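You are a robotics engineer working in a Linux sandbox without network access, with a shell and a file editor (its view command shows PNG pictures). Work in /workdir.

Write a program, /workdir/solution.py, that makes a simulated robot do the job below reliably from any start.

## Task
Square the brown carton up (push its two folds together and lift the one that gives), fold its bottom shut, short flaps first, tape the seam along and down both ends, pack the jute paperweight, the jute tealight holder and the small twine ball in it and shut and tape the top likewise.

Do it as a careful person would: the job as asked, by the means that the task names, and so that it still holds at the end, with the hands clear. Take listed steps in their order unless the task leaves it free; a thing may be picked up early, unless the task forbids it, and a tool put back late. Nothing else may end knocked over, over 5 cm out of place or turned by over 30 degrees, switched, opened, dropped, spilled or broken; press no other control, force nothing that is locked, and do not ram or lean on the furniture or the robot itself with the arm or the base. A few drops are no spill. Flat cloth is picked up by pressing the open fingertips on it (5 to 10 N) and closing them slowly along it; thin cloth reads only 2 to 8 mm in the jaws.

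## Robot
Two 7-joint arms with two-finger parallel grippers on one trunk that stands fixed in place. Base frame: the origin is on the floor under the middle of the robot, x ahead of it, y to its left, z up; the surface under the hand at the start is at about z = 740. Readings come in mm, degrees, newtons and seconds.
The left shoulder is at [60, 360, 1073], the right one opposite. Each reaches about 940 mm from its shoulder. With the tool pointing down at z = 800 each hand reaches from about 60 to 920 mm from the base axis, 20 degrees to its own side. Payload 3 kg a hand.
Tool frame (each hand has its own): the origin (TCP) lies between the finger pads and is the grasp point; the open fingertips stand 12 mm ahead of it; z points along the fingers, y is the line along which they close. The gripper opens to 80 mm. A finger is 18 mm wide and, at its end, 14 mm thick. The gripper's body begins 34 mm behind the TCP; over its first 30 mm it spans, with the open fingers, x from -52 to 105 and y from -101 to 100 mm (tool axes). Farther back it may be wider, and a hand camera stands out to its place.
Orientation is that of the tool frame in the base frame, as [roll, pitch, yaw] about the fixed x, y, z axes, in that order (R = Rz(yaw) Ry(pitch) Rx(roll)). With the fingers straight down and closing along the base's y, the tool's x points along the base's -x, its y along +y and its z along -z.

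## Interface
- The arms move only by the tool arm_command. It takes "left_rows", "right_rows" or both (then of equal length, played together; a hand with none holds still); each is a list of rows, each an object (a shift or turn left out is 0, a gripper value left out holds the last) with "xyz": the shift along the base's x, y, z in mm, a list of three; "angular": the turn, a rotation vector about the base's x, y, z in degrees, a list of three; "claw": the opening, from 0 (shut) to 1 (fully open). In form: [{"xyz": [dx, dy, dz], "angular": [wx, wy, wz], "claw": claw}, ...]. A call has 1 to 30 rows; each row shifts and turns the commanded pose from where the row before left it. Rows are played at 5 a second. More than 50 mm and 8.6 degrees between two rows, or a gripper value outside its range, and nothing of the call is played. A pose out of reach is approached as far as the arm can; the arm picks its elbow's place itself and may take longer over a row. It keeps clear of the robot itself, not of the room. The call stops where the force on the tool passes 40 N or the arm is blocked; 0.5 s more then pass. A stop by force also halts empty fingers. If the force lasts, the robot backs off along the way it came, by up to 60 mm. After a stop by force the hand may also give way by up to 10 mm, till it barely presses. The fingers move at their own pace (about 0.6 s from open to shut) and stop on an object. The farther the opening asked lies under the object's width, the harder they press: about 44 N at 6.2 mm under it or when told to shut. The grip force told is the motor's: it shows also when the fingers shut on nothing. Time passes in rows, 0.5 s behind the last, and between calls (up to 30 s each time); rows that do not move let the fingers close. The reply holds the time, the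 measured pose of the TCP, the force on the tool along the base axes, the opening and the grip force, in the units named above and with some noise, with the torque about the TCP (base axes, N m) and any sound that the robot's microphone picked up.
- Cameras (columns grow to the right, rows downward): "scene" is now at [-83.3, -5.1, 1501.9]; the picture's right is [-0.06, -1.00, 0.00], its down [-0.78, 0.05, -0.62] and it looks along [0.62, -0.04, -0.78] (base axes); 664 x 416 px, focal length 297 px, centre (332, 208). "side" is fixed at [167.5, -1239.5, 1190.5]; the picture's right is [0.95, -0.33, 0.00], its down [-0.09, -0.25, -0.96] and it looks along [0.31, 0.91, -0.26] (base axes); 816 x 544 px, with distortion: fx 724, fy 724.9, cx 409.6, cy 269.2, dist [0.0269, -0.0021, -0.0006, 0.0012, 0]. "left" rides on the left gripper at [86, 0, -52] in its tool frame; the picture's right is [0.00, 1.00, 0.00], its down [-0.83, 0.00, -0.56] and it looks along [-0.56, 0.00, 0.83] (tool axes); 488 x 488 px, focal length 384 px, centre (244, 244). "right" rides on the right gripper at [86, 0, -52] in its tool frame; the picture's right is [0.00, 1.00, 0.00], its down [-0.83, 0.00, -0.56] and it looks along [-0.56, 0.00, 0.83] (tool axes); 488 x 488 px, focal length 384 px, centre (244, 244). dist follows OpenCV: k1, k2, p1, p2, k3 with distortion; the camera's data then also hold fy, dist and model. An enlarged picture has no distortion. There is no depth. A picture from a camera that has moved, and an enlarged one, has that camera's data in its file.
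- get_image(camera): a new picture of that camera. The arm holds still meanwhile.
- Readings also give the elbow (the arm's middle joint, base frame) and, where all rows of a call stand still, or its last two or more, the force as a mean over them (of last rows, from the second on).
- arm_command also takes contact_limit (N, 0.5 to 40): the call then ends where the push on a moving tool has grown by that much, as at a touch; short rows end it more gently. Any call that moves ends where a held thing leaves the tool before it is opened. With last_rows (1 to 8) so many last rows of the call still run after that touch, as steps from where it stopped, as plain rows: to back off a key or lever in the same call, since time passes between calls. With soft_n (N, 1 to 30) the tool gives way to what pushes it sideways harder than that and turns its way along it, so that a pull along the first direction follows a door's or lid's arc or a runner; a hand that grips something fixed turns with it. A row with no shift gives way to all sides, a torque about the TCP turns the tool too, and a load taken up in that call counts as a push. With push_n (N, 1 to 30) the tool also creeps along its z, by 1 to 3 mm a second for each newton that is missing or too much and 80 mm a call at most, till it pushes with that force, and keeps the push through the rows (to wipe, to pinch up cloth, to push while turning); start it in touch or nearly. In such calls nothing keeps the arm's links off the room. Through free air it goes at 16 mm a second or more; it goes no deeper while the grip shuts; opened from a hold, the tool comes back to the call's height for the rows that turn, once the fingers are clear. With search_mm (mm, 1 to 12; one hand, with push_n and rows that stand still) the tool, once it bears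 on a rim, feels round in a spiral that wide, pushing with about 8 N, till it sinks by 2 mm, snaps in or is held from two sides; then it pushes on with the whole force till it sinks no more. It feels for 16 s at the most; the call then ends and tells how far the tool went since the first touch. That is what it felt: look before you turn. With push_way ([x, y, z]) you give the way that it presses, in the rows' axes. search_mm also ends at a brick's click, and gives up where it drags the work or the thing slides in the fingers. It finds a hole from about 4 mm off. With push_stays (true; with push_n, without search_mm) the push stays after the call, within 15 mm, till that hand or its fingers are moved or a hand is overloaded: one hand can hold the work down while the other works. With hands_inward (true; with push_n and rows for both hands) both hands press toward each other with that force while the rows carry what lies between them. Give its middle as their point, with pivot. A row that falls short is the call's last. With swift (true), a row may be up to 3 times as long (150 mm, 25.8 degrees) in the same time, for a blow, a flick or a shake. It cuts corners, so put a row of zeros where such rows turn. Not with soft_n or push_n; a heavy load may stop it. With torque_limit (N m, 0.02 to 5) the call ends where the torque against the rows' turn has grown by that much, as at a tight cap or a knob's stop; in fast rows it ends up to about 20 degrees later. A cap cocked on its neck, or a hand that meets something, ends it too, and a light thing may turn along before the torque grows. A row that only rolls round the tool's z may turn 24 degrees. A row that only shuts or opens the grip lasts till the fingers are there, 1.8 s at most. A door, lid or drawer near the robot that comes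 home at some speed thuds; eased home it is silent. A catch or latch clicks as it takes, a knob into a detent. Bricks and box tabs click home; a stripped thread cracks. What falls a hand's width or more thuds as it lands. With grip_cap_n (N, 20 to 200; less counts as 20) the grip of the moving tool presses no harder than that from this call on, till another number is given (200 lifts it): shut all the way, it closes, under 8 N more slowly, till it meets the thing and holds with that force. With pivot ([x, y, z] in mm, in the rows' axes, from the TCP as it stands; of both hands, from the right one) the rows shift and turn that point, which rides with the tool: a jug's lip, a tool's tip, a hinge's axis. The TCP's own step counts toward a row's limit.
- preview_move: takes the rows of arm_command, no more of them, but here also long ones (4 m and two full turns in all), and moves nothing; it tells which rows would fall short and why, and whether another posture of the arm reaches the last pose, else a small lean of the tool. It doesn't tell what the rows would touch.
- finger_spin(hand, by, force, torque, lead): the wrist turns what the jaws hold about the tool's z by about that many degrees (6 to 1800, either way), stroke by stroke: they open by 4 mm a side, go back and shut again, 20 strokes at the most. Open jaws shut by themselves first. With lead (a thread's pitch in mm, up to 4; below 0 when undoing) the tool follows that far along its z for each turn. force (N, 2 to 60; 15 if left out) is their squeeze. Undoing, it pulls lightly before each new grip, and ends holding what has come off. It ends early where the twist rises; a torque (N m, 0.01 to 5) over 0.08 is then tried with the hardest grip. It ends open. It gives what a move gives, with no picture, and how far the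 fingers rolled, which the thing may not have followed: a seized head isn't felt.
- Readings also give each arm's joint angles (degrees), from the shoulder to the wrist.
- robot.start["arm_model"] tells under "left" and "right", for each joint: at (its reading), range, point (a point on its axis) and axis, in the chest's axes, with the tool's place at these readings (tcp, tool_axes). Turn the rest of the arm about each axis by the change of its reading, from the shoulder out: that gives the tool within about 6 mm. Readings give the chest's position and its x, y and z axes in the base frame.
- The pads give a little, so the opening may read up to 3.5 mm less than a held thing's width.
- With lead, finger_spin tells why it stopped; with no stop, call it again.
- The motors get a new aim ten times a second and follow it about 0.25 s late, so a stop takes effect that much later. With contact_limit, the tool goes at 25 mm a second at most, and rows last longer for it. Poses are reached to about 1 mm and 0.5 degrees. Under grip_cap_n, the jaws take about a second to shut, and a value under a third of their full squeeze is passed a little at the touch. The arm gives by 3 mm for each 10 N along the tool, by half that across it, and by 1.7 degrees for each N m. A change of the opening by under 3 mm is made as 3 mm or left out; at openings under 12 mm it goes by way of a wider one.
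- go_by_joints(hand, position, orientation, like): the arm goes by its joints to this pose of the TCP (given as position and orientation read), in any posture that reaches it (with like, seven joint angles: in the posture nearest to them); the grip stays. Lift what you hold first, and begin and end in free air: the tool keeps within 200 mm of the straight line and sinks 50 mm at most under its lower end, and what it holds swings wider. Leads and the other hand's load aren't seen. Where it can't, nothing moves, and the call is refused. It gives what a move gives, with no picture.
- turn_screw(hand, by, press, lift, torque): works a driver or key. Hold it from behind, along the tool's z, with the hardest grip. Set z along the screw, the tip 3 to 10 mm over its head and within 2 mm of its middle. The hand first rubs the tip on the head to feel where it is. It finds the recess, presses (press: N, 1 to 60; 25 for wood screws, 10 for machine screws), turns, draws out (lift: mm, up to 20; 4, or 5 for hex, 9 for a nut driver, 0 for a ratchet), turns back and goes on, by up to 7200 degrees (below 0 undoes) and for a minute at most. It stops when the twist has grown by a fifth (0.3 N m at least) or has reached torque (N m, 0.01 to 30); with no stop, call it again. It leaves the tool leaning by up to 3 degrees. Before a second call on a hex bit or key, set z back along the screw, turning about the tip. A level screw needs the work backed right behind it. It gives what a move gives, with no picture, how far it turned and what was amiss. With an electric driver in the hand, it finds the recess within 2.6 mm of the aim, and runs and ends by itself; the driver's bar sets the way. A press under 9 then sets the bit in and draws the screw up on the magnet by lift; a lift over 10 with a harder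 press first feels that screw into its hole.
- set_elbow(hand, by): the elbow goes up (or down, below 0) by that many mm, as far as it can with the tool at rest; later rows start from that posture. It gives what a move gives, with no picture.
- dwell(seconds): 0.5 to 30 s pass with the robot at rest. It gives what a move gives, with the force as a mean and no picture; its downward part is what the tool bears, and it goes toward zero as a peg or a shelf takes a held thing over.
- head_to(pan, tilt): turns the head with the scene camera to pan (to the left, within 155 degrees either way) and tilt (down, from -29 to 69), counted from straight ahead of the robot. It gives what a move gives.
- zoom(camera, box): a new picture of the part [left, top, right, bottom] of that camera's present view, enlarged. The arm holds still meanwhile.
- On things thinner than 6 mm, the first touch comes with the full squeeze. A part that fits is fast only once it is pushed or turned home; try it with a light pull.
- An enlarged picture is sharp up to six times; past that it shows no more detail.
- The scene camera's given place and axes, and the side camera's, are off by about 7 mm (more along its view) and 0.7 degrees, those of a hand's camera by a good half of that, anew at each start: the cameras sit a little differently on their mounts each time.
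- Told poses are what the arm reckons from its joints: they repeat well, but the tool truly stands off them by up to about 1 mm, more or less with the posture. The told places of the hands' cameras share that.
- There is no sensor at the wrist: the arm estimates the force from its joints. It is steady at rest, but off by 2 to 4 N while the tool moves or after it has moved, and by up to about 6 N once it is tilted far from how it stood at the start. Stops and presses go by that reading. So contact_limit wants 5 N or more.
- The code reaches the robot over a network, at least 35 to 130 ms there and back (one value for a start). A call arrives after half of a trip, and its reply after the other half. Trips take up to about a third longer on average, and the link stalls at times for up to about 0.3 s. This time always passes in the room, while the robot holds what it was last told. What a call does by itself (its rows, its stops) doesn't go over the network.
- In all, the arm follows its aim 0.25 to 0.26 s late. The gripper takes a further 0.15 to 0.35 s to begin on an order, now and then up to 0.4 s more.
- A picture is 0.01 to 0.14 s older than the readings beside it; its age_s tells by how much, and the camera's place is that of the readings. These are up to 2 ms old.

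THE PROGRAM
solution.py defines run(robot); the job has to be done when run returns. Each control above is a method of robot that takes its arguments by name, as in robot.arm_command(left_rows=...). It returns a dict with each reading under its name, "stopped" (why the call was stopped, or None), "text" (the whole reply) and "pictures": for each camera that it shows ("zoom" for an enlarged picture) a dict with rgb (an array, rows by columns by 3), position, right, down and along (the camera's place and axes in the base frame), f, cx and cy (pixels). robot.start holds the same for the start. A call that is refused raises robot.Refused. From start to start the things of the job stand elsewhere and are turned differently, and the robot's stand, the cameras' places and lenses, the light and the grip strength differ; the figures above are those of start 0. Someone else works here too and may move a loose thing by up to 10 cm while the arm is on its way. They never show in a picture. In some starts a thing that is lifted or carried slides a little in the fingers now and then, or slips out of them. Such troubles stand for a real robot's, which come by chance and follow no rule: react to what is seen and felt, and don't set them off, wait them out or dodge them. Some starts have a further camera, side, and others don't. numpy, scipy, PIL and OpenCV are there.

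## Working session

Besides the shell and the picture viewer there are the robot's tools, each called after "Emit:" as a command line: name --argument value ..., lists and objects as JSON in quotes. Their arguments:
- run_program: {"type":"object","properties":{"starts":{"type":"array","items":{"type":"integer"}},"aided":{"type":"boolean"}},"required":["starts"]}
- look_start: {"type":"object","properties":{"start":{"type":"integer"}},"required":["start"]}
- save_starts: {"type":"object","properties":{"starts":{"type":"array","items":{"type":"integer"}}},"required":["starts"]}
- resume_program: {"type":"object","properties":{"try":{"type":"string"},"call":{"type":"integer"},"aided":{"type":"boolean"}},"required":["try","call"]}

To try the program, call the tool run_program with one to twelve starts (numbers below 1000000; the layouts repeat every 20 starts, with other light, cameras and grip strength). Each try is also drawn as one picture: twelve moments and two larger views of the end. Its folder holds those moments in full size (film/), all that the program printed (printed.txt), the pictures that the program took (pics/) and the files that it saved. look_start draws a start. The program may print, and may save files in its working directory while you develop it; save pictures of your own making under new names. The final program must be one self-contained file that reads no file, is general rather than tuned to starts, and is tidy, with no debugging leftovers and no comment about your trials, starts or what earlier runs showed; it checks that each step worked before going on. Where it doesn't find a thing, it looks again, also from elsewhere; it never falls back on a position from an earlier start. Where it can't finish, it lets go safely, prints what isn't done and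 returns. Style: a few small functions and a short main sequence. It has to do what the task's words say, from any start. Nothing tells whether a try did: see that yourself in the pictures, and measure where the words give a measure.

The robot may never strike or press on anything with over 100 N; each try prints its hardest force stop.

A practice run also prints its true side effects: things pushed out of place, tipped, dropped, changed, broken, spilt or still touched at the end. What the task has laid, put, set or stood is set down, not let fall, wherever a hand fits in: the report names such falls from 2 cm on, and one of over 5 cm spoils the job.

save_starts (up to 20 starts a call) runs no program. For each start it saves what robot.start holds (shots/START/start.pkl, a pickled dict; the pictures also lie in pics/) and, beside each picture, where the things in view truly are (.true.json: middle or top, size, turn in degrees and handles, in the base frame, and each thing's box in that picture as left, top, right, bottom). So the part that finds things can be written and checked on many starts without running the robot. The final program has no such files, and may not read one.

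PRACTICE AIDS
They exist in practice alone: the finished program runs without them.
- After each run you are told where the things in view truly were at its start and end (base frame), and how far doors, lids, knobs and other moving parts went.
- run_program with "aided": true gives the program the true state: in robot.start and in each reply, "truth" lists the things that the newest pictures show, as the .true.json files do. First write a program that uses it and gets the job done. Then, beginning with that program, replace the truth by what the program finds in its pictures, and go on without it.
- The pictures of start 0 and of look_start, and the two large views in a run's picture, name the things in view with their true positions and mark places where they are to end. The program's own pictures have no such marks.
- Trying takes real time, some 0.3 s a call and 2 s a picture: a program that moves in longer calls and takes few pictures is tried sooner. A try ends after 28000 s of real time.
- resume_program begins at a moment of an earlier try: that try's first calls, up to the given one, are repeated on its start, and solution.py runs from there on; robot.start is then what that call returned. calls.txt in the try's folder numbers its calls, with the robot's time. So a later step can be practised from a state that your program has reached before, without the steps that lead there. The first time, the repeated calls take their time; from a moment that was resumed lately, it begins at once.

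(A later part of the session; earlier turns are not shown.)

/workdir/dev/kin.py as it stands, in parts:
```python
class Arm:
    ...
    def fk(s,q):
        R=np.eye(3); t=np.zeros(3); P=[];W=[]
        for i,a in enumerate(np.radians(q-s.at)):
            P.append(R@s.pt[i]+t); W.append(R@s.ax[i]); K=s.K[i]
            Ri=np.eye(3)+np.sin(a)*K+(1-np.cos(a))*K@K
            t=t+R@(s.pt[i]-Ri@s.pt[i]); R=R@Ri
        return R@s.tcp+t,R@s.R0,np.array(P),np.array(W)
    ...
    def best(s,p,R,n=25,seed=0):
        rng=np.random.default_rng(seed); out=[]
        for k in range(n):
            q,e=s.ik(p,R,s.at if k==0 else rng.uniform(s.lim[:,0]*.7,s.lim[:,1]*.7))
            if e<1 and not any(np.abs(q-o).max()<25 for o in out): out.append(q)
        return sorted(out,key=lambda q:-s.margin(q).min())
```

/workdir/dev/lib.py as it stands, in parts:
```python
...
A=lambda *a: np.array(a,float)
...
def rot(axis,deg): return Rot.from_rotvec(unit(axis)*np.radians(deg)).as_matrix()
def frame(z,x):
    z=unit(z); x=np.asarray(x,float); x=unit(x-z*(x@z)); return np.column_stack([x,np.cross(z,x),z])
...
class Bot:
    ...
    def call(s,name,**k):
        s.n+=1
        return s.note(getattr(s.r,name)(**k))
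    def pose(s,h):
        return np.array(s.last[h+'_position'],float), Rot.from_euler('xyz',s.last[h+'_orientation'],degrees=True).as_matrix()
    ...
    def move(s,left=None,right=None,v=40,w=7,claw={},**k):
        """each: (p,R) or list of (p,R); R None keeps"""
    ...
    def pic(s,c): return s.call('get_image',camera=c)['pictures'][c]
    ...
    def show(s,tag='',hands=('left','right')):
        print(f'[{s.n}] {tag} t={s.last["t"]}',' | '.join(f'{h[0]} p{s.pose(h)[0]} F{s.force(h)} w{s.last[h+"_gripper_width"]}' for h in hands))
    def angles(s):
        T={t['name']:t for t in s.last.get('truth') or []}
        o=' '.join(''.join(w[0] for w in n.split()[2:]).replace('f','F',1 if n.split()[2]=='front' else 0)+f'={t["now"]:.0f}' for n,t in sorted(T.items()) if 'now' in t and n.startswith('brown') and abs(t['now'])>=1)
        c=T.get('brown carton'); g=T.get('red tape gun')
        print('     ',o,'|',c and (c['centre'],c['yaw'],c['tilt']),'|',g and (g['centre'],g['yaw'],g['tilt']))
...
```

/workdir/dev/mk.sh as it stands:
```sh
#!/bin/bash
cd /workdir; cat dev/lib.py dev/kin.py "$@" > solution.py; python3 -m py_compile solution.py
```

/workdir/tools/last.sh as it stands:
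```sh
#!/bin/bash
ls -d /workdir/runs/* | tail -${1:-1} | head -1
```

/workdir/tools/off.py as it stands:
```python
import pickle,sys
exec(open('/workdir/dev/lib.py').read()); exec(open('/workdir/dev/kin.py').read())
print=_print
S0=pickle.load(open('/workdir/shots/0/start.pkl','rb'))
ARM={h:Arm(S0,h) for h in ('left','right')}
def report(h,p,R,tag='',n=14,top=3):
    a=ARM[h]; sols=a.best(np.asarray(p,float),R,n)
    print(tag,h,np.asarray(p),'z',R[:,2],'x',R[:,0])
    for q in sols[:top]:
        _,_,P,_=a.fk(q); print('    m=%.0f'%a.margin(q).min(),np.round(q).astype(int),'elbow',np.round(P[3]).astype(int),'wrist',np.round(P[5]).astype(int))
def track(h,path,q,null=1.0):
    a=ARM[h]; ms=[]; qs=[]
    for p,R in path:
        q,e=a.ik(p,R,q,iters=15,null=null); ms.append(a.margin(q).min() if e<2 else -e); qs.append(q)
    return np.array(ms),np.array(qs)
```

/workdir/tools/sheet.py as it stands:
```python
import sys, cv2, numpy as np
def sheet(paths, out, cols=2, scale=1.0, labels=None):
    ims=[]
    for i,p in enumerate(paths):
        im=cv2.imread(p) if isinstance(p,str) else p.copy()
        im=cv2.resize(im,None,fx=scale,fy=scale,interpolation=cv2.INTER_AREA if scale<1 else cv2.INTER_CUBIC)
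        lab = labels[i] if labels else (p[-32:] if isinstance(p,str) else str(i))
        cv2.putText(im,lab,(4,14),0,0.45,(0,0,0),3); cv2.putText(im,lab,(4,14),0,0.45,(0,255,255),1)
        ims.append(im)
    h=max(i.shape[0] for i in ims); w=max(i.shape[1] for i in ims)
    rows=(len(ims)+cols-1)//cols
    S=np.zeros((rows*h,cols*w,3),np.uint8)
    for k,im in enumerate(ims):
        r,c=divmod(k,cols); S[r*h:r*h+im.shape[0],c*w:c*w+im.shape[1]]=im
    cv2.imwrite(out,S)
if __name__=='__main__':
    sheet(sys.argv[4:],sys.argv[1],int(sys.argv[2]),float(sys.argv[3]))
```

```bash
cd /workdir
cat > dev/e4.py <<'E'
def run(robot):
    b=Bot(robot)
    O=A(550,-154,740)
    U=rot(Z,-83)@X; V=np.cross(Z,U)
    P=lambda u,v,z: O+U*u+V*v+Z*z
    def hand(sg,u,h,a):
        a=np.radians(a); z=sg*U*np.sin(a)-Z*np.cos(a); x=sg*U*np.cos(a)+Z*np.sin(a)
        return P(u,0,h)-12*z-9*x,frame(z,x)
    tip=lambda h:(b.pose(h)[0]+b.pose(h)[1]@A(9,0,12)-O)@np.column_stack([U,V,Z])
    print(tip('left'),tip('right'))
    uL,uR=tip('left')[0],tip('right')[0]
    for th in (25,30,40,50,60,70,80,90,100,110,120):
        t=np.radians(th); sh=170*(np.cos(np.radians(20))-np.cos(t))
        aL=np.interp(th,[20,40,90,110,120],[0,18,65,80,88]); hL=np.interp(th,[20,40,60,90,110,120],[3,8,16,45,60,65]); aR=np.interp(th,[20,60,110],[5,25,50])
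        down=np.interp(th,[20,50],[0,20])
        L=hand(1,uL+sh+(hL-3)/np.tan(t)-2*np.sin(t),hL,aL)
        R=hand(-1,uR-down*np.cos(t)+2*np.sin(t),(170-down)*np.sin(t),aR)
        b.move(left=L,right=R,v=10,w=4); b.show(th); b.angles()
        if th in (50,90,120): b.pic('side')
    b.move(left=(b.pose('left')[0]-U*30,None),right=(b.pose('right')[0]+U*100+Z*40,None),v=10); b.show(); b.angles()
    b.call('dwell',seconds=5); b.angles(); b.pic('side')
    b.call('dwell',seconds=20); b.angles()
E
dev/mk.sh dev/e4.py
```

```text
(no output)
```

Emit:
resume_program --try "008_start0" --call 11 --aided true

```text
start 0: the program ran to its end; ended at 62 s after 18 calls; force stops 5, the hardest at 44 N; side effects: order holder is still touched; picture: runs/009_start0/film.png
truly, at the start (base frame, mm): brown carton middle [547.0, -151.0, 742.0], turned -83.0 degrees; jute paperweight middle [496.0, 182.0, 765.0], turned 20.0 degrees; brown carton inside top [503.0, -156.0, 828.0], turned -83.0 degrees; jute tealight holder middle [530.0, 88.0, 769.0], turned 20.0 degrees; small twine ball middle [462.0, 276.0, 770.0], turned 20.0 degrees; brown carton back bottom flap middle [474.0, -330.0, 752.0], turned to 0.0 degrees (shut 90.0, open 0.0); brown carton back wall middle [568.0, -319.0, 752.0], turned to 178.0 degrees (shut 90.0, open 0.0); brown carton right bottom flap middle [482.0, -365.0, 745.0], turned to -0.0 degrees (shut 90.0, open 0.0); brown carton right wall middle [572.0, -354.0, 745.0], turned to 2.0 degrees (shut 90.0, open 0.0); project board middle [496.0, 182.0, 744.0], turned 20.0 degrees; brown carton front bottom flap middle [454.0, -162.0, 742.0], turned to 0.0 degrees (shut 90.0, open 0.0); brown carton back top flap middle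 [661.0, -308.0, 752.0], turned to 0.0 degrees (shut 90.0, open 0.0); brown carton left bottom flap middle [454.0, -126.0, 749.0], turned to 0.0 degrees (shut 90.0, open 0.0); brown carton left wall middle [543.0, -116.0, 749.0], turned to 2.0 degrees (shut 90.0, open 0.0); brown carton right top flap middle [661.0, -343.0, 745.0], turned to -0.0 degrees (shut 90.0, open 0.0); brown carton front top flap middle [640.0, -139.0, 742.0], turned to 0.0 degrees (shut 90.0, open 0.0)
truly, at the end (base frame, mm): brown carton middle [570.0, -269.0, 744.0], turned -84.0 degrees; jute paperweight middle [496.0, 183.0, 765.0], turned 20.0 degrees; brown carton inside top [527.0, -273.0, 832.0], turned -84.0 degrees; jute tealight holder middle [528.0, 107.0, 769.0], turned 20.0 degrees; small twine ball middle [462.0, 277.0, 770.0], turned 20.0 degrees; brown carton left wall middle [566.0, -226.0, 781.0], turned to 23.3 degrees (shut 90.0, open 0.0); brown carton left top flap middle [655.0, -217.0, 779.0], turned to 0.1 degrees (shut 90.0, open 0.0); brown carton left bottom flap middle [476.0, -236.0, 782.0], turned to 0.2 degrees (shut 90.0, open 0.0); brown carton front top flap middle [663.0, -259.0, 743.0], turned to 1.0 degrees (shut 90.0, open 0.0); brown carton front bottom flap middle [476.0, -279.0, 746.0], turned to 0.1 degrees (shut 90.0, open 0.0); red tape gun middle [483.0, -567.0, 769.0], turned 0.0 degrees; brown carton right wall middle [592.0, -466.0, 781.0], turned to 23.3 degrees (shut 90.0, open 0.0); brown carton back wall middle [588.0, -423.0, 817.0], turned to 156.7 degrees (shut 90.0, open 0.0); brown carton right bottom flap middle [502.0, -476.0, 783.0], turned to 1.2 degrees (shut 90.0, open 0.0); brown carton right top flap middle [681.0, -457.0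, 779.0], turned to -0.1 degrees (shut 90.0, open 0.0); brown carton back bottom flap middle [494.0, -433.0, 819.0], turned to -0.0 degrees (shut 90.0, open 0.0)
truly, parts that move: brown carton back bottom flap turns from 90 (shut) to 0 (open) degrees: 0 at the start, 0 to 0 on the way, -0 at the end; brown carton back wall turns from 90 (shut) to 0 (open) degrees: 178 at the start, 112 to 178 on the way, 156.7 at the end; brown carton right bottom flap turns from 90 (shut) to 0 (open) degrees: -0 at the start, -0.1 to 1.2 on the way, 1.2 at the end; brown carton right wall turns from 90 (shut) to 0 (open) degrees: 2 at the start, 2 to 68 on the way, 23.3 at the end; brown carton front bottom flap turns from 90 (shut) to 0 (open) degrees: 0 at the start, 0 to 0.1 on the way, 0.1 at the end; brown carton back top flap turns from 90 (shut) to 0 (open) degrees: 0 at the start, 0 to 0 on the way, 0 at the end; brown carton left bottom flap turns from 90 (shut) to 0 (open) degrees: 0 at the start, 0 to 0.2 on the way, 0.2 at the end; brown carton left wall turns from 90 (shut) to 0 (open) degrees: 2 at the start, 2 to 68 on the way, 23.3 at the end
```

```bash
cd /workdir; d=$(tools/last.sh); cat $d/log.txt | cut -c1-130; python3 tools/sheet.py view/a.png 2 0.7 $(ls $d/pics/*side.png | grep -v 000_ | tail -4)
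```

```text
[-120.4    0.4    2.7] [280.   -2.5  56.7]
[1] 25 t=20.7 l p[535.4 -30.8 754.1] F[-4.1 32.3  1.4] w64.0 | r p[ 585.7 -441.9  823.4] F[  2.5 -28.1   9.4] w64.0
      bw=154 lw=26 rw=26 | ([552.0, -160.0, 742.0], -83.0, 0) | ([483.0, -567.0, 769.0], 0.0, 0)
   STOP 2 stopped in row 2 (left hand): the force on the tool passed its limit at 44 N (the readings are from after the 
[2] 30 t=22.0 l p[535.3 -34.6 753.3] F[-1.5  5.6  0.8] w64.0 | r p[ 587.5 -442.2  836.1] F[-0.3 -2.8  0.5] w64.0
      bw=152 lw=28 rw=28 | ([553.0, -164.0, 744.0], -83.0, 1) | ([483.0, -567.0, 769.0], 0.0, 0)
   STOP 3 stopped in row 3 (left hand): the force on the tool passed its limit at 40 N (the readings are from after the 
[3] 40 t=23.1 l p[537.6 -39.2 753.9] F[-0.4  3.  -1.6] w64.0 | r p[ 587.6 -441.5  843.3] F[ 0.  -1.7  1.6] w64.0
      bw=147 lw=33 rw=33 | ([555.0, -170.0, 743.0], -83.0, 0) | None
[4] 50 t=24.5 l p[540.6 -77.7 758.4] F[-2.2  2.6 -3.4] w64.0 | r p[ 584.  -433.1  864.2] F[ 0.9 -1.5  0.4] w64.0
      bw=123 lw=57 rw=57 | ([558.0, -210.0, 747.0], -83.0, 2) | None
[6] 60 t=25.7 l p[ 543.3 -101.1  759.6] F[-0.5  3.5 -2.3] w64.0 | r p[ 584.3 -436.8  877.3] F[ 0.3 -2.5 -0.6] w64.0
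      bw=116 lw=64 rw=64 | ([561.0, -235.0, 751.0], -83.0, 1) | None
[7] 70 t=26.9 l p[ 546.6 -126.9  767.4] F[-0.7  4.4 -3.5] w64.0 | r p[ 585.8 -440.5  887.2] F[ 2.  -1.5 -0.3] w64.0
      bw=112 lw=68 rw=68 | ([564.0, -261.0, 766.0], -83.0, 1) | None
[8] 80 t=28.0 l p[ 550.2 -151.9  774.1] F[-0.8  5.5 -4.5] w64.0 | r p[ 586.8 -445.7  893.5] F[ 0.4 -2.8 -1. ] w64.0
      bw=127 lw=53 rw=53 | ([567.0, -284.0, 799.0], -83.0, 12) | None
   SHORT 9 left 11.7 0.7 [37.1, 50.5, 5.1, 96.6, 117.0, 40.7, 30.3]
   SHORT 9 right 12.5 2.2 [-23.2, 22.2, 2.9, 116.2, 35.6, 65.6, 40.8]
[9] 90 t=29.2 l p[ 554.3 -166.3  776.4] F[-5.1 23.1 -8.8] w64.0 | r p[ 588.4 -460.   897.7] F[  2.7 -19.9   4.5] w64.0
      bw=131 lw=49 rw=49 | ([570.0, -297.0, 805.0], -83.0, 14) | None
   STOP 11 stopped in row 3 (left hand): the force on the tool passed its limit at 40 N (the readings are from after the 
[11] 100 t=30.7 l p[ 558.  -176.2  776. ] F[-1.5  5.1 -3.5] w64.0 | r p[ 590.3 -475.1  897.7] F[ 1.7 -4.   0.4] w64.0
      bw=134 lw=46 rw=46 | ([572.0, -307.0, 806.0], -84.0, 13) | None
   STOP 12 stopped in row 4 (left hand): the force on the tool passed its limit at 40 N (the readings are from after the 
[12] 110 t=31.9 l p[ 559.1 -179.9  777.2] F[-2.3  6.4 -3.2] w64.0 | r p[ 590.2 -481.4  896.4] F[-0.7 -2.7  0.5] w64.0
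      bw=136 lw=44 rw=44 | ([572.0, -311.0, 807.0], -84.0, 13) | None
   STOP 13 stopped in row 5 (left hand): the force on the tool passed its limit at 44 N (the readings are from after the 
[13] 120 t=33.3 l p[ 561.9 -184.8  781.9] F[-2.8  7.9 -4.3] w64.0 | r p[ 591.6 -488.9  890.4] F[ 0.6 -6.7  0.1] w64.0
      bw=134 lw=46 rw=46 | ([574.0, -316.0, 808.0], -84.0, 11) | None
[15]  t=36.2 l p[ 558.4 -156.6  782.8] F[-0.1  2.5 -2.9] w64.0 | r p[ 602.7 -586.   930.3] F[ 0.3  1.1 -0.9] w64.0
      bw=157 Ftf=1 lw=23 rbf=1 rw=23 | ([570.0, -269.0, 744.0], -84.0, 1) | ([483.0, -567.0, 769.0], 0.0, 0)
      bw=157 Ftf=1 lw=23 rbf=1 rw=23 | ([570.0, -269.0, 744.0], -84.0, 1) | ([483.0, -567.0, 769.0], 0.0, 0)
      bw=157 Ftf=1 lw=23 rbf=1 rw=23 | ([570.0, -269.0, 744.0], -84.0, 1) | ([483.0, -567.0, 769.0], 0.0, 0)
```

View /workdir/view/a.png

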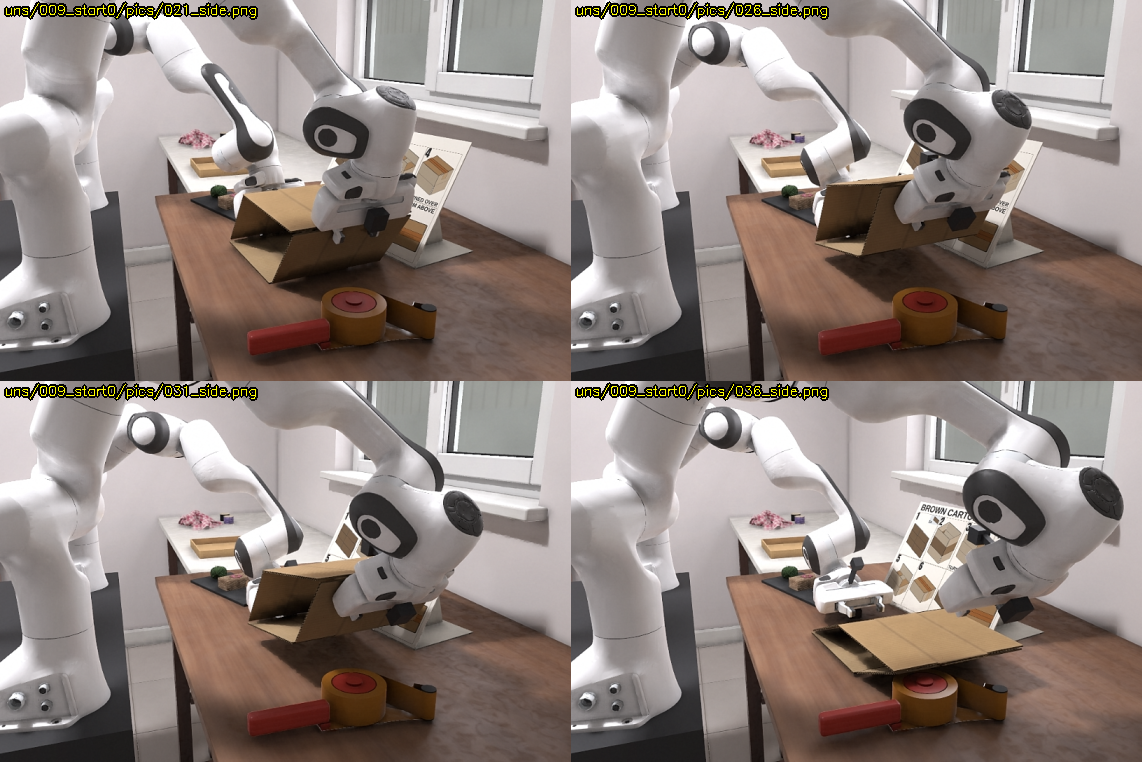

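```bash
cd /workdir; cat > dev/e5.py <<'E'
def run(robot):
    b=Bot(robot)
    c=b.truth['brown carton']; O=np.array(c['centre']); O[2]=740
    U=rot(Z,c['yaw'])@X; V=np.cross(Z,U)
    P=lambda u,v,z: O+U*u+V*v+Z*z
    def hand(sg,u,h,a,back=0):
        a=np.radians(a); z=sg*U*np.sin(a)-Z*np.cos(a); x=sg*U*np.cos(a)+Z*np.sin(a)
        return P(u,0,h)-(12-back)*z-9*x,frame(z,-U)
    b.move(left=hand(1,-135,200,0),right=hand(-1,305,200,0),claw={'left':.8,'right':.8}); b.show()
    b.move(left=hand(1,-135,20,0),right=hand(-1,305,20,0),v=40)
    b.move(left=hand(1,-125,1,0),right=hand(-1,293,2,0),v=10)
    gap=lambda:(b.pose('left')[0]-b.pose('right')[0])@-U-18
    for f in (12,18,22,26,30,30):
        k=dict(hands_inward=True,push_n=f)
        r=b.call('arm_command',left_rows=[{}]*6,right_rows=[{'xyz':[0,0,.5]}]*6,**k); b.show(f); b.angles(); print(gap())
    r=b.call('arm_command',left_rows=[{}]*10,right_rows=[{'xyz':[0,0,3]}]*10,hands_inward=True,push_n=10); b.show(f); b.angles(); print(gap())
    for h in b.cmd: b.cmd[h]=b.pose(h)
    def state(th):
        T=[2,20,40,60,90,110,135,150]
        al=np.interp(th,T,[0,0,-5,-15,-25,-32,-38,-38]); aL=np.interp(th,T,[0,8,15,20,25,32,45,58]); aR=np.interp(th,T,[0,5,10,15,15,15,15,15])
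        hinge=A(np.interp(th,T,[120,125,140,150,160,160,160,160]),3)
        e=lambda d:A(np.cos(np.radians(d)),np.sin(np.radians(d)))
        L=hinge-240*e(al); R=hinge+170*e(al+th)
        return hand(1,L[0],L[1]+1.5,aL,3),hand(-1,R[0],R[1]+1,aR,7)
    for th in (20,30,45,60,75,90,105,120,135,120,105,90,75,60,45):
        L,R=state(th); b.move(left=L,right=R,v=8,w=4); b.show(th); b.angles()
        if th in (90,135): b.pic('side')
    b.call('dwell',seconds=20); b.angles(); b.pic('side')
E
dev/mk.sh dev/e5.py
```

```text
(no output)
```

Emit:
run_program --starts '[0]' --aided true

```text
start 0: the program ran to its end; ended at 62 s after 30 calls; force stops 0; side effects: none; picture: runs/010_start0/film.png
truly, at the start (base frame, mm): brown carton middle [547.0, -151.0, 742.0], turned -83.0 degrees; jute paperweight middle [496.0, 182.0, 765.0], turned 20.0 degrees; brown carton inside top [503.0, -156.0, 828.0], turned -83.0 degrees; jute tealight holder middle [530.0, 88.0, 769.0], turned 20.0 degrees; small twine ball middle [462.0, 276.0, 770.0], turned 20.0 degrees; brown carton back bottom flap middle [474.0, -330.0, 752.0], turned to 0.0 degrees (shut 90.0, open 0.0); brown carton back wall middle [568.0, -319.0, 752.0], turned to 178.0 degrees (shut 90.0, open 0.0); brown carton right bottom flap middle [482.0, -365.0, 745.0], turned to -0.0 degrees (shut 90.0, open 0.0); brown carton right wall middle [572.0, -354.0, 745.0], turned to 2.0 degrees (shut 90.0, open 0.0); project board middle [496.0, 182.0, 744.0], turned 20.0 degrees; brown carton front bottom flap middle [454.0, -162.0, 742.0], turned to 0.0 degrees (shut 90.0, open 0.0); brown carton back top flap middle [661.0, -308.0, 752.0], turned to 0.0 degrees (shut 90.0, open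 0.0); brown carton left bottom flap middle [454.0, -126.0, 749.0], turned to 0.0 degrees (shut 90.0, open 0.0); brown carton left wall middle [543.0, -116.0, 749.0], turned to 2.0 degrees (shut 90.0, open 0.0); brown carton right top flap middle [661.0, -343.0, 745.0], turned to -0.0 degrees (shut 90.0, open 0.0); brown carton front top flap middle [640.0, -139.0, 742.0], turned to 0.0 degrees (shut 90.0, open 0.0)
truly, at the end (base frame, mm): brown carton middle [550.0, -213.0, 742.0], turned -83.0 degrees; jute paperweight middle [496.0, 182.0, 765.0], turned 20.0 degrees; jute tealight holder middle [530.0, 87.0, 769.0], turned 20.0 degrees; small twine ball middle [462.0, 276.0, 770.0], turned 20.0 degrees; brown carton left wall middle [538.0, -114.0, 826.0], turned to 75.0 degrees (shut 90.0, open 0.0); brown carton right wall middle [569.0, -356.0, 825.0], turned to 75.0 degrees (shut 90.0, open 0.0); brown carton left top flap middle [627.0, -103.0, 826.0], turned to 0.0 degrees (shut 90.0, open 0.0); brown carton right top flap middle [658.0, -344.0, 825.0], turned to -0.0 degrees (shut 90.0, open 0.0); brown carton left bottom flap middle [448.0, -126.0, 826.0], turned to 0.0 degrees (shut 90.0, open 0.0); brown carton right bottom flap middle [480.0, -368.0, 825.0], turned to 0.0 degrees (shut 90.0, open 0.0); red tape gun middle [483.0, -567.0, 769.0], turned 0.0 degrees; brown carton back wall middle [556.0, -257.0, 910.0], turned to 105.0 degrees (shut 90.0, open 0.0); brown carton front top flap middle [643.0, -201.0, 742.0], turned to 0.3 degrees (shut 90.0, open 0.0); brown carton front bottom flap middle [457.0, -226.0, 742.0], turned to 0.3 degrees (shut 90.0, open 0.0); brown carton back top flap middle [649.0, -245.0, 910.0], turned to 0.2 degrees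 (shut 90.0, open 0.0); brown carton back bottom flap middle [463.0, -269.0, 910.0], turned to 0.1 degrees (shut 90.0, open 0.0)
truly, parts that move: brown carton back bottom flap turns from 90 (shut) to 0 (open) degrees: 0 at the start, 0 to 0.1 on the way, 0.1 at the end; brown carton back wall turns from 90 (shut) to 0 (open) degrees: 178 at the start, 45 to 178 on the way, 105 at the end; brown carton right bottom flap turns from 90 (shut) to 0 (open) degrees: -0 at the start, -0 to -0 on the way, 0 at the end; brown carton right wall turns from 90 (shut) to 0 (open) degrees: 2 at the start, 2 to 135 on the way, 75 at the end; brown carton front bottom flap turns from 90 (shut) to 0 (open) degrees: 0 at the start, 0 to 0.3 on the way, 0.3 at the end; brown carton back top flap turns from 90 (shut) to 0 (open) degrees: 0 at the start, 0 to 0.2 on the way, 0.2 at the end; brown carton left bottom flap turns from 90 (shut) to 0 (open) degrees: 0 at the start, 0 to 0 on the way, 0 at the end; brown carton left wall turns from 90 (shut) to 0 (open) degrees: 2 at the start, 2 to 135 on the way, 75 at the end
```

```bash
cd /workdir; cat > tools/lg.sh <<'E'
#!/bin/bash
d=${1:-$(/workdir/tools/last.sh)}
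sed -e 's/ | (\[4[0-9.]*, -5.*//' -e 's/ | None$//' -e 's/ w[0-9.]* |/ |/' -e 's/  */ /g' -e 's/\.0,/,/g' $d/log.txt | cut -c1-170
E
chmod +x tools/lg.sh; tools/lg.sh; d=$(tools/last.sh); python3 tools/sheet.py view/a.png 2 0.7 $(ls $d/pics/*side.png | grep -v 000_ | tail -4)
```

```text
[1] t=3.2 l p[529.8 -8.3 952. ] F[ 0.3 -0.1 -0.7] | r p[ 584.8 -462.7 951.7] F[-0.2 0.9 -0.4] w64.0
[4] 12 t=7.9 l p[532.3 -22.5 752.3] F[ 0.5 11.5 2.6] | r p[ 582.7 -446.5 757.1] F[ 1.6 -12.1 -2.5] w64.0
 bw=178 lw=2 rw=2 | ([547, -150, 743.0], -83, 0)
408.98178320354003
[5] 18 t=9.6 l p[532.9 -22.5 752.3] F[-0.6 18.1 4.3] | r p[ 582.6 -446.6 760.8] F[ 2. -17.8 -2.1] w64.0
 bw=178 lw=2 rw=2 | ([547, -151, 744.0], -83, 1)
408.99572927832054
[6] 22 t=11.4 l p[534.1 -22.9 752.5] F[-1.3 21.6 5.6] | r p[ 581.9 -446.9 764.1] F[ 3.2 -22.9 -0.9] w64.0
 bw=175 lw=5 rw=5 | ([547, -151, 742.0], -83, 0)
408.66492291068664
[7] 26 t=13.2 l p[534.5 -22.9 752.5] F[-1.5 25. 7. ] | r p[ 582.3 -446.6 768.2] F[ 3.4 -25.8 -0.3] w64.0
 bw=174 lw=7 rw=6 | ([547, -151, 742.0], -83, 0)
408.36715906519424
[8] 30 t=14.9 l p[534.5 -23. 752.5] F[-2.4 29.6 7.9] | r p[ 582.2 -445.8 771.4] F[ 3.4 -29.6 1.2] w64.0
 bw=172 lw=8 rw=8 | ([547, -151, 742.0], -83, 0)
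407.46168059437656
[9] 30 t=16.7 l p[534.5 -23. 752.5] F[-2.5 29.6 7.6] | r p[ 582.4 -445.7 774.5] F[ 2.9 -30.2 1.7] w64.0
 bw=171 lw=9 rw=9 | ([547, -151, 742.0], -83, 0)
407.3867998478934
[10] 30 t=19.3 l p[532.1 -23.8 752.5] F[-0.4 11.5 2. ] | r p[ 582.1 -444.4 802.5] F[ 0.6 -8.2 -0.5] w64.0
 bw=170 lw=10 rw=10 | ([547, -152, 749.0], -83, 4)
405.5583785505974
[11] 20 t=20.4 l p[532.3 -25.9 753.5] F[ 0.8 11.7 4.2] | r p[ 583.2 -442.9 807.1] F[ 0.7 -7.6 2. ] w64.0
 bw=159 lw=21 rw=21 | ([548, -155, 742.0], -83, 0)
[12] 30 t=21.6 l p[532.4 -33.8 760.4] F[-1. 10.1 -1.7] | r p[ 582.5 -442. 828.2] F[-0.1 -9.1 1.6] w64.0
 bw=149 lw=31 rw=31 | ([549, -164, 746.0], -83, 2)
[13] 45 t=23.1 l p[533.5 -46.4 781.1] F[-0.4 6.3 -3.2] | r p[ 581.8 -434.8 852.4] F[-0.8 -6. 2.8] w64.0
 bw=132 lw=48 rw=48 | ([550, -176, 757.0], -83, 7)
[14] 60 t=24.6 l p[535.1 -61.9 811.8] F[-2.2 2.9 -3.5] | r p[ 579.9 -425.6 866. ] F[ 0.9 -1.9 -0.6] w64.0
 bw=116 lw=64 rw=64 | ([551, -190, 773.0], -83, 15)
[15] 75 t=26.0 l p[535.9 -73. 831.3] F[ 0.6 1.8 -1.6] | r p[ 577.9 -408. 885.2] F[ 0.1 -2.7 -1.2] w64.0
 bw=101 lw=79 rw=79 | ([552, -198, 784.0], -83, 19)
[16] 90 t=27.4 l p[538.1 -85.5 850.4] F[-0.2 2.5 -2.4] | r p[ 575.6 -387.5 900. ] F[ 0.9 -1.1 -0.7] w64.0
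 bw=86 lw=94 rw=94 | ([553, -207, 794.0], -83, 24)
[18] 105 t=28.8 l p[539.5 -95.3 869.3] F[ 0.1 2.7 -1.9] | r p[ 572.4 -360.6 910.3] F[-0.7 -2.8 -0.6] w64.0
 bw=70 lw=110 rw=110 | ([554, -212, 803.0], -83, 31)
[19] 120 t=30.4 l p[ 540.6 -103.6 883.1] F[-1.5 5.2 -0.6] | r p[ 569.2 -329.7 916.2] F[-0.3 -3.6 0.1] w64.0
 bw=55 lw=125 rw=125 | ([555, -217, 810.0], -83, 35)
[20] 135 t=31.9 l p[ 543.6 -104.8 892.5] F[-5.3 23.2 -1.7] | r p[ 566.8 -303.3 916.9] F[ 2. -20.9 3.1] w64.0
 bw=45 lw=135 rw=135 | ([557, -213, 816.0], -83, 38)
[22] 120 t=33.7 l p[ 540.4 -104.1 882.2] F[-0.5 2.6 -2.2] | r p[ 568.6 -328.9 915.8] F[-0.6 -1. 0.6] w64.0
 bw=54 lw=126 rw=126 | ([555, -220, 809.0], -83, 35)
[23] 105 t=35.2 l p[539.5 -95.5 868.6] F[ 0.1 2.7 -1. ] | r p[ 573. -360.3 910.3] F[-0.6 0.9 1.2] w64.0
 bw=72 lw=108 rw=108 | ([555, -219, 790.0], -83, 24)
[24] 90 t=36.6 l p[538.3 -85.6 850.8] F[-0.7 0.5 -1.2] | r p[ 576.1 -387.6 899.7] F[-0.3 1.1 0.8] w64.0
 bw=104 lw=76 rw=76 | ([550, -213, 742.0], -83, 0)
[26] 75 t=38.2 l p[536.5 -72.8 831.5] F[ 1.2 -0.6 -1.1] | r p[ 578. -407.8 885.4] F[-0.6 1.4 0.3] w64.0
 bw=105 lw=75 rw=75 | ([550, -213, 742.0], -83, 0)
[27] 60 t=39.6 l p[536.1 -62.3 812.5] F[ 0.4 0.6 -0.7] | r p[ 580.2 -425.2 865.8] F[0.1 1.1 0.5] w64.0
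 bw=105 lw=75 rw=75 | ([550, -213, 742.0], -83, 0)
[28] 45 t=41.1 l p[534.2 -49.3 781.9] F[ 0. 0. -0.3] | r p[ 581.2 -432.2 850.2] F[-0.5 -0.1 1.9] w64.0
 bw=105 lw=75 rw=75 | ([550, -213, 742.0], -83, 0)
 bw=105 lw=75 rw=75 | ([550, -213, 742.0], -83, 0)
```

View /workdir/view/a.png

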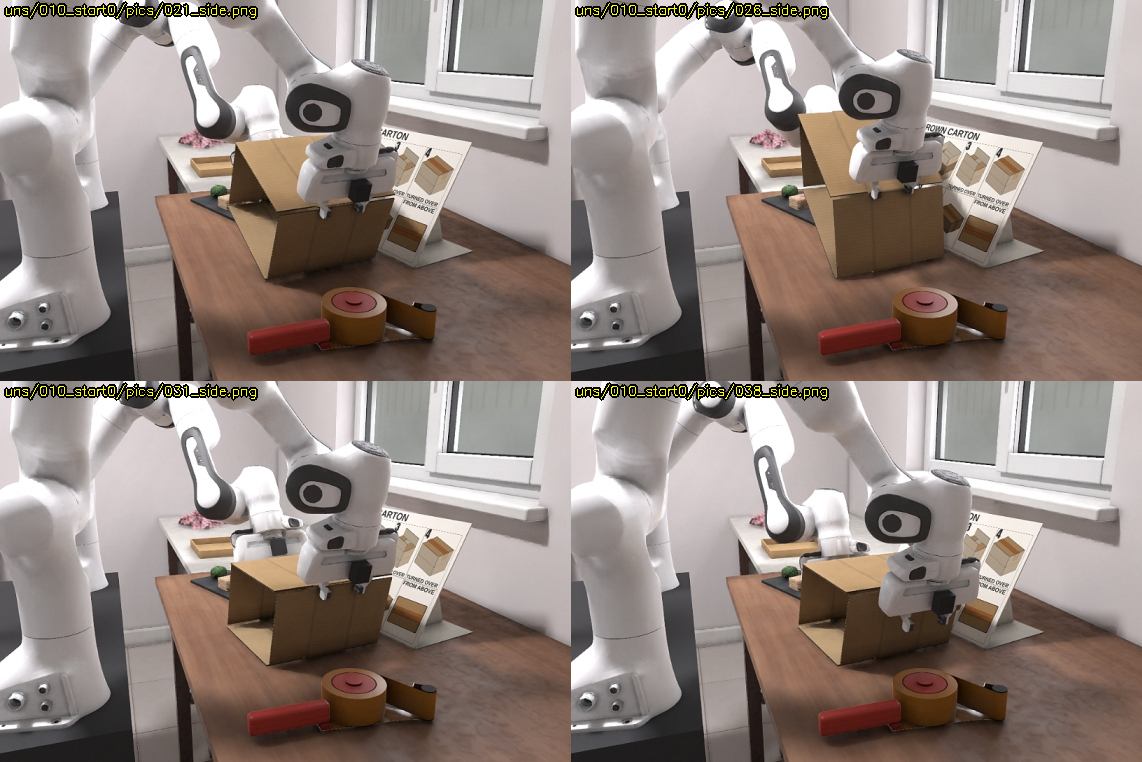

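```bash
cd /workdir
cat > dev/e6.py <<'E'
def run(robot):
    b=Bot(robot)
    O=A(547,-151,740)
    U=rot(Z,-83)@X; V=np.cross(Z,U)
    P=lambda u,v,z: O+U*u+V*v+Z*z
    def hand(sg,u,h,a,back=0):
        a=np.radians(a); z=sg*U*np.sin(a)-Z*np.cos(a); x=sg*U*np.cos(a)+Z*np.sin(a)
        return P(u,0,h)-(12-back)*z-9*x,frame(z,-U)
    def state(th,al,aL,aR,hu=160):
        hinge=A(hu,3)
        e=lambda d:A(np.cos(np.radians(d)),np.sin(np.radians(d)))
        L=hinge-240*e(al); R=hinge+170*e(al+th)
        return hand(1,L[0],L[1]+1.5,aL,3),hand(-1,R[0],R[1]+1,aR,7)
    b.call('dwell',seconds=20); b.show(); b.angles()
    for st in [(125,-30,42,15,180),(115,-20,42,15,200),(105,-10,42,15,210),(100,-7,40,15,210),(95,-7,40,15,210),(90,-7,40,15,210),(85,-7,40,15,210),(80,-7,40,15,210),(75,-7,40,15,210),(70,-7,40,15,210)]:
        L,R=state(*st); b.move(left=L,right=R,v=5,w=3); b.show(st[0]); b.angles()
    b.call('dwell',seconds=20); b.angles(); b.pic('side')
E
dev/mk.sh dev/e6.py
```

```text
(no output)
```

Emit:
resume_program --try "010_start0" --call 20 --aided true

```text
start 0: the program ran to its end; ended at 88 s after 13 calls; force stops 1, the hardest at 44 N; side effects: carton right is still touched; picture: runs/011_start0/film.png
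truly, at the start (base frame, mm): brown carton middle [547.0, -151.0, 742.0], turned -83.0 degrees; jute paperweight middle [496.0, 182.0, 765.0], turned 20.0 degrees; brown carton inside top [503.0, -156.0, 828.0], turned -83.0 degrees; jute tealight holder middle [530.0, 88.0, 769.0], turned 20.0 degrees; small twine ball middle [462.0, 276.0, 770.0], turned 20.0 degrees; brown carton back bottom flap middle [474.0, -330.0, 752.0], turned to 0.0 degrees (shut 90.0, open 0.0); brown carton back wall middle [568.0, -319.0, 752.0], turned to 178.0 degrees (shut 90.0, open 0.0); brown carton right bottom flap middle [482.0, -365.0, 745.0], turned to -0.0 degrees (shut 90.0, open 0.0); brown carton right wall middle [572.0, -354.0, 745.0], turned to 2.0 degrees (shut 90.0, open 0.0); project board middle [496.0, 182.0, 744.0], turned 20.0 degrees; brown carton front bottom flap middle [454.0, -162.0, 742.0], turned to 0.0 degrees (shut 90.0, open 0.0); brown carton back top flap middle [661.0, -308.0, 752.0], turned to 0.0 degrees (shut 90.0, open 0.0); brown carton left bottom flap middle [454.0, -126.0, 749.0], turned to 0.0 degrees (shut 90.0, open 0.0); brown carton left wall middle [543.0, -116.0, 749.0], turned to 2.0 degrees (shut 90.0, open 0.0); brown carton right top flap middle [661.0, -343.0, 745.0], turned to -0.0 degrees (shut 90.0, open 0.0); brown carton front top flap middle [640.0, -139.0, 742.0], turned to 0.0 degrees (shut 90.0, open 0.0)
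truly, at the end (base frame, mm): brown carton middle [560.0, -271.0, 742.0], turned -82.0 degrees; jute paperweight middle [496.0, 182.0, 765.0], turned 20.0 degrees; jute tealight holder middle [530.0, 87.0, 769.0], turned 20.0 degrees; small twine ball middle [462.0, 276.0, 770.0], turned 20.0 degrees; brown carton left wall middle [546.0, -165.0, 828.0], turned to 79.8 degrees (shut 90.0, open 0.0); brown carton right wall middle [578.0, -407.0, 827.0], turned to 79.8 degrees (shut 90.0, open 0.0); brown carton left top flap middle [635.0, -154.0, 828.0], turned to 0.0 degrees (shut 90.0, open 0.0); brown carton left bottom flap middle [457.0, -177.0, 828.0], turned to 0.0 degrees (shut 90.0, open 0.0); brown carton right top flap middle [667.0, -395.0, 827.0], turned to -0.0 degrees (shut 90.0, open 0.0); brown carton back wall middle [564.0, -301.0, 913.0], turned to 100.2 degrees (shut 90.0, open 0.0); brown carton right bottom flap middle [489.0, -419.0, 827.0], turned to -0.0 degrees (shut 90.0, open 0.0); brown carton back top flap middle [657.0, -289.0, 913.0], turned to 0.0 degrees (shut 90.0, open 0.0); brown carton back bottom flap middle [471.0, -313.0, 913.0], turned to 0.0 degrees (shut 90.0, open 0.0); brown carton front top flap middle [653.0, -259.0, 742.0], turned to 0.1 degrees (shut 90.0, open 0.0); brown carton front bottom flap middle [467.0, -284.0, 742.0], turned to 0.1 degrees (shut 90.0, open 0.0); red tape gun middle [483.0, -567.0, 769.0], turned 0.0 degrees
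truly, parts that move: brown carton back bottom flap turns from 90 (shut) to 0 (open) degrees: 0 at the start, 0 to 0 on the way, 0 at the end; brown carton back wall turns from 90 (shut) to 0 (open) degrees: 178 at the start, 45 to 178 on the way, 100.2 at the end; brown carton right bottom flap turns from 90 (shut) to 0 (open) degrees: -0 at the start, -0 to -0 on the way, -0 at the end; brown carton right wall turns from 90 (shut) to 0 (open) degrees: 2 at the start, 2 to 135 on the way, 79.8 at the end; brown carton front bottom flap turns from 90 (shut) to 0 (open) degrees: 0 at the start, 0 to 0.1 on the way, 0.1 at the end; brown carton back top flap turns from 90 (shut) to 0 (open) degrees: 0 at the start, 0 to 0 on the way, 0 at the end; brown carton left bottom flap turns from 90 (shut) to 0 (open) degrees: 0 at the start, 0 to 0 on the way, 0 at the end; brown carton left wall turns from 90 (shut) to 0 (open) degrees: 2 at the start, 2 to 135 on the way, 79.8 at the end
```

```bash
cd /workdir; tools/lg.sh
```

```text
[1] t=52.5 l p[ 543.5 -104.5 892.4] F[-4.2 22.2 -2.3] | r p[ 566.8 -303. 917. ] F[ 1.6 -20.9 3.2] w64.0
 bw=45 lw=135 rw=135 | ([557, -213, 816.0], -83, 38)
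[2] 125 t=54.2 l p[ 541.6 -115.5 866.9] F[-2.1 12.6 -0.6] | r p[ 566.8 -320.4 915.4] F[ 0.4 -7.2 3.4] w64.0
 bw=45 lw=135 rw=135 | ([558, -242, 804.0], -83, 31)
 SHORT 3 left 8.5 0.1 [-3.2, 53.6, 46.7, 115.8, -4.9, -1.8, -56.7]
 SHORT 3 right 8.5 0.6 [-9.3, 8.8, 8.5, 133, 21, 42.7, 65.9]
[3] 115 t=56.4 l p[ 540.4 -121.3 827.6] F[-1.5 2.7 -1.9] | r p[ 568.6 -336.9 913.5] F[0. 0.9 0.4] w64.0
 bw=49 lw=131 rw=131 | ([559, -266, 785.0], -83, 21)
 SHORT 4 left 8.6 0.1 [-1.3, 58.8, 44.3, 113.4, -6.3, -4.2, -58.3]
 SHORT 4 right 8.1 0.7 [-9.9, 8.8, 8, 132.6, 20.9, 43.3, 64.9]
[4] 105 t=58.8 l p[ 539.8 -120.5 787.1] F[-0.1 1.3 -2.6] | r p[ 569.9 -346.8 915.3] F[-0.3 2. 3.8] w64.0
 bw=60 lw=120 rw=120 | ([560, -271, 765.0], -83, 11)
 SHORT 5 left 8.5 0.3 [0.9, 58.7, 42, 112.6, -6, -4.1, -57.7]
 SHORT 5 right 8.3 0.7 [-10.3, 8.8, 7.7, 132.3, 20.8, 43.7, 64.2]
[5] 100 t=60.0 l p[ 539.7 -118.6 774.8] F[-0.6 2.6 -2.4] | r p[ 570.5 -352.5 916.2] F[1.2 2.1 5.8] w64.0
 bw=65 lw=115 rw=115 | ([559, -273, 757.0], -83, 7)
 SHORT 6 left 8.6 0.3 [1, 58.6, 41.9, 112.7, -5.9, -4.1, -57.6]
 SHORT 6 right 9.0 0.9 [-11.2, 9, 6.9, 131.4, 20.5, 45, 62.9]
[6] 95 t=61.1 l p[ 539.3 -118.6 775.1] F[-0.8 2.2 -2.4] | r p[ 572.8 -367. 919.6] F[-3.7 2.9 14.2] w64.0
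 bw=75 lw=105 rw=105 | ([559, -272, 747.0], -82, 2)
 SHORT 7 left 8.6 0.3 [1, 58.5, 41.9, 112.7, -5.9, -4, -57.6]
 SHORT 7 right 10.3 0.9 [-12.1, 9.3, 6, 130.5, 20.3, 46, 61.5]
[7] 90 t=62.3 l p[ 539.3 -118.6 775.3] F[-0.9 1.3 -1.5] | r p[ 574.6 -382.3 921.9] F[-3.2 3.3 20.4] w64.0
 bw=83 lw=97 rw=97 | ([559, -272, 742.0], -82, 0)
 SHORT 8 left 8.7 0.3 [1.1, 58.5, 41.9, 112.7, -5.9, -4, -57.6]
 SHORT 8 right 12.3 0.9 [-13, 9.8, 5.3, 129.5, 19.9, 46.8, 60.3]
[8] 85 t=63.4 l p[ 539.1 -118.6 775.7] F[-0.9 1.3 -1.5] | r p[ 576.6 -397.5 922.8] F[-5.5 -0.6 26.5] w64.0
 bw=88 lw=92 rw=92 | ([559, -272, 742.0], -82, 0)
 SHORT 9 left 8.8 0.3 [1, 58.5, 41.9, 112.7, -5.9, -4, -57.6]
 SHORT 9 right 13.9 0.9 [-13.9, 10.6, 4.4, 128.4, 19.5, 47.5, 58.9]
[9] 80 t=64.6 l p[ 539. -118.6 775.8] F[-1. 1.2 -1.5] | r p[ 579.1 -413.8 922.1] F[-4.8 -2.3 32.2] w64.0
 bw=94 lw=86 rw=86 | ([560, -272, 742.0], -82, 0)
 SHORT 10 left 8.6 0.4 [1, 58.7, 41.8, 112.5, -6, -4, -57.7]
 SHORT 10 right 15.9 0.8 [-14.9, 11.6, 3.6, 127.2, 19.1, 48, 57.5]
[10] 75 t=66.5 l p[ 539.8 -118.7 775. ] F[-0.3 2.2 -1.1] | r p[ 581.8 -430.9 919.9] F[-3.9 -5.9 36.6] w64.0
 bw=100 lw=80 rw=80 | ([560, -272, 742.0], -82, 0)
 STOP 11 stopped in row 2 (right hand): the force on the tool passed its limit at 44 N (the readings are from after the
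[11] 70 t=67.4 l p[ 540.2 -119. 774.5] F[ 0.1 0.2 -1.9] | r p[ 582.6 -431.7 920.2] F[ 1.7 -0.6 2.3] w64.0
 bw=100 lw=80 rw=80 | ([560, -272, 742.0], -82, 0)
 bw=100 lw=80 rw=80 | ([560, -271, 742.0], -82, 0)
```

```bash
cd /workdir; cat > /tmp/t1.py <<'E'
exec(open('/workdir/tools/off.py').read())
U=-Y;V=X
def wallhand(sg,c,roll,tau):
    t=np.radians(tau); z=sg*U*np.cos(t)-Z*np.sin(t); x=Z*np.cos(t)+sg*U*np.sin(t)
    R=rot(U,roll)@frame(z,x); return c-R@A(9,0,12),R
print(rot(U,90)@Z)
for W in (A(410,-150,740),A(520,-200,740),A(680,-260,740)):
  for h,sg in (('left',1),('right',-1)):
    a=ARM[h]
    path=[wallhand(sg,W-sg*U*123+Z*z,r,t) for r,z,t in zip(np.linspace(180,0,19),np.interp(np.linspace(0,1,19),[0,.2,.8,1],[125,170,170,61]),np.linspace(0,25,19))]
    for name,pp in (('flip',path),('stand',[wallhand(sg,W-sg*U*123+Z*z,r,20) for r,z in zip(np.linspace(90,0,10),np.interp(np.linspace(0,1,10),[0,.3,.7,1],[120,195,195,135]))])):
        for q in a.best(*pp[0],n=8)[:2]:
            m,qs=track(h,pp,q)
            print(W[:2],h,name,'min m %.0f'%m.min(),np.round(qs[0]).astype(int),np.round(qs[-1]).astype(int),'elb z',int(a.fk(qs[0])[2][3][2]),int(a.fk(qs[-1])[2][3][2]))
E
python3 /tmp/t1.py
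```

```text
[-1.  0.  0.]
[ 410. -150.] left flip min m 28 [ -20   38   45  140  105   62 -177] [-18  44  50 135 108  30   2] elb z 1287 1264
[ 410. -150.] left flip min m 25 [  48   28  -20  143  121   93 -166] [  4  32  29 136 112  45   8] elb z 1315 1302
[ 410. -150.] left stand min m 24 [  1  30  28 147 136  76 -96] [-17  26  49 141 108  44  13] elb z 1310 1332
[ 410. -150.] left stand min m -127 [ -52  -86  123  150 -155   96  -20] [ -53  -99  112  152 -164  116   87] elb z 1052 993
[ 410. -150.] right flip min m 16 [ -22   25    0  144   69   94 -170] [-12  23  -1 147  73  68  10] elb z 1323 1329
[ 410. -150.] right flip min m 15 [  92  -50 -122  148   40   60 -151] [ 107  -40 -127  151   47   41   25] elb z 1241 1283
[ 410. -150.] right stand min m 13 [  2  26 -23 153  91 100 -88] [  8  13 -24 151  72  80  15] elb z 1322 1362
[ 410. -150.] right stand min m 13 [-55  28  29 154  80  77 -86] [-47  14  31 151  65  69  19] elb z 1318 1362
[ 520. -200.] left flip min m 39 [  30   37   -3  120  116   81 -159] [  4  44  31 115  98  37  22] elb z 1277 1251
[ 520. -200.] left flip min m 43 [ -21   55   52  119   92   48 -166] [ -1  46  36 115  96  34  22] elb z 1213 1243
[ 520. -200.] left stand min m 32 [  1  40  30 125 132  64 -89] [ -6  37  40 120  96  39  26] elb z 1268 1285
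[ 520. -200.] left stand min m 9 [-109  -43  143  130  155   88  -62] [-99 -45 127 124 126  83  41] elb z 1260 1260
[ 520. -200.] right flip min m 37 [ -36   36   13  124   64   92 -158] [-21  33   4 127  64  70  21] elb z 1281 1293
[ 520. -200.] right flip min m 37 [  -3   38  -21  123   76  108 -163] [ -6  34 -11 127  70  77  18] elb z 1276 1291
[ 520. -200.] right stand min m 34 [-10  33 -13 134  90  97 -76] [ -5  25 -14 129  68  84  23] elb z 1296 1324
[ 520. -200.] right stand min m 34 [-56  37  32 135  76  75 -74] [-41  26  23 131  58  72  28] elb z 1283 1322
[ 680. -260.] left flip min m 38 [  18   58   12   80  102   67 -142] [22 61 12 77 84 46 49] elb z 1169 1157
[ 680. -260.] left flip min m 18 [-125  -67  139   83  140   92 -130] [-120  -72  134   79  126   76   57] elb z 1138 1118
[ 680. -260.] left stand min m 41 [  9  58  27  88 120  50 -73] [17 53 17 82 84 47 50] elb z 1179 1198
[ 680. -260.] left stand min m 11 [-121  -60  145   93  153   76  -49] [-118  -65  132   84  127   80   58] elb z 1170 1159
[ 680. -260.] right flip min m 44 [ -21   55   -3   85   74  106 -143] [-18  52  -2  90  61  82  36] elb z 1185 1202
[ 680. -260.] right flip min m 41 [ -41   58   24   86   56   93 -138] [-21  52   2  90  59  80  36] elb z 1175 1202
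[ 680. -260.] right stand min m 51 [-23  48   0 102  87  91 -59] [-18  46  -2  92  63  89  39] elb z 1224 1235
[ 680. -260.] right stand min m 46 [-48  53  29 103  70  75 -57] [-30  46  12  93  55  83  41] elb z 1207 1233
```

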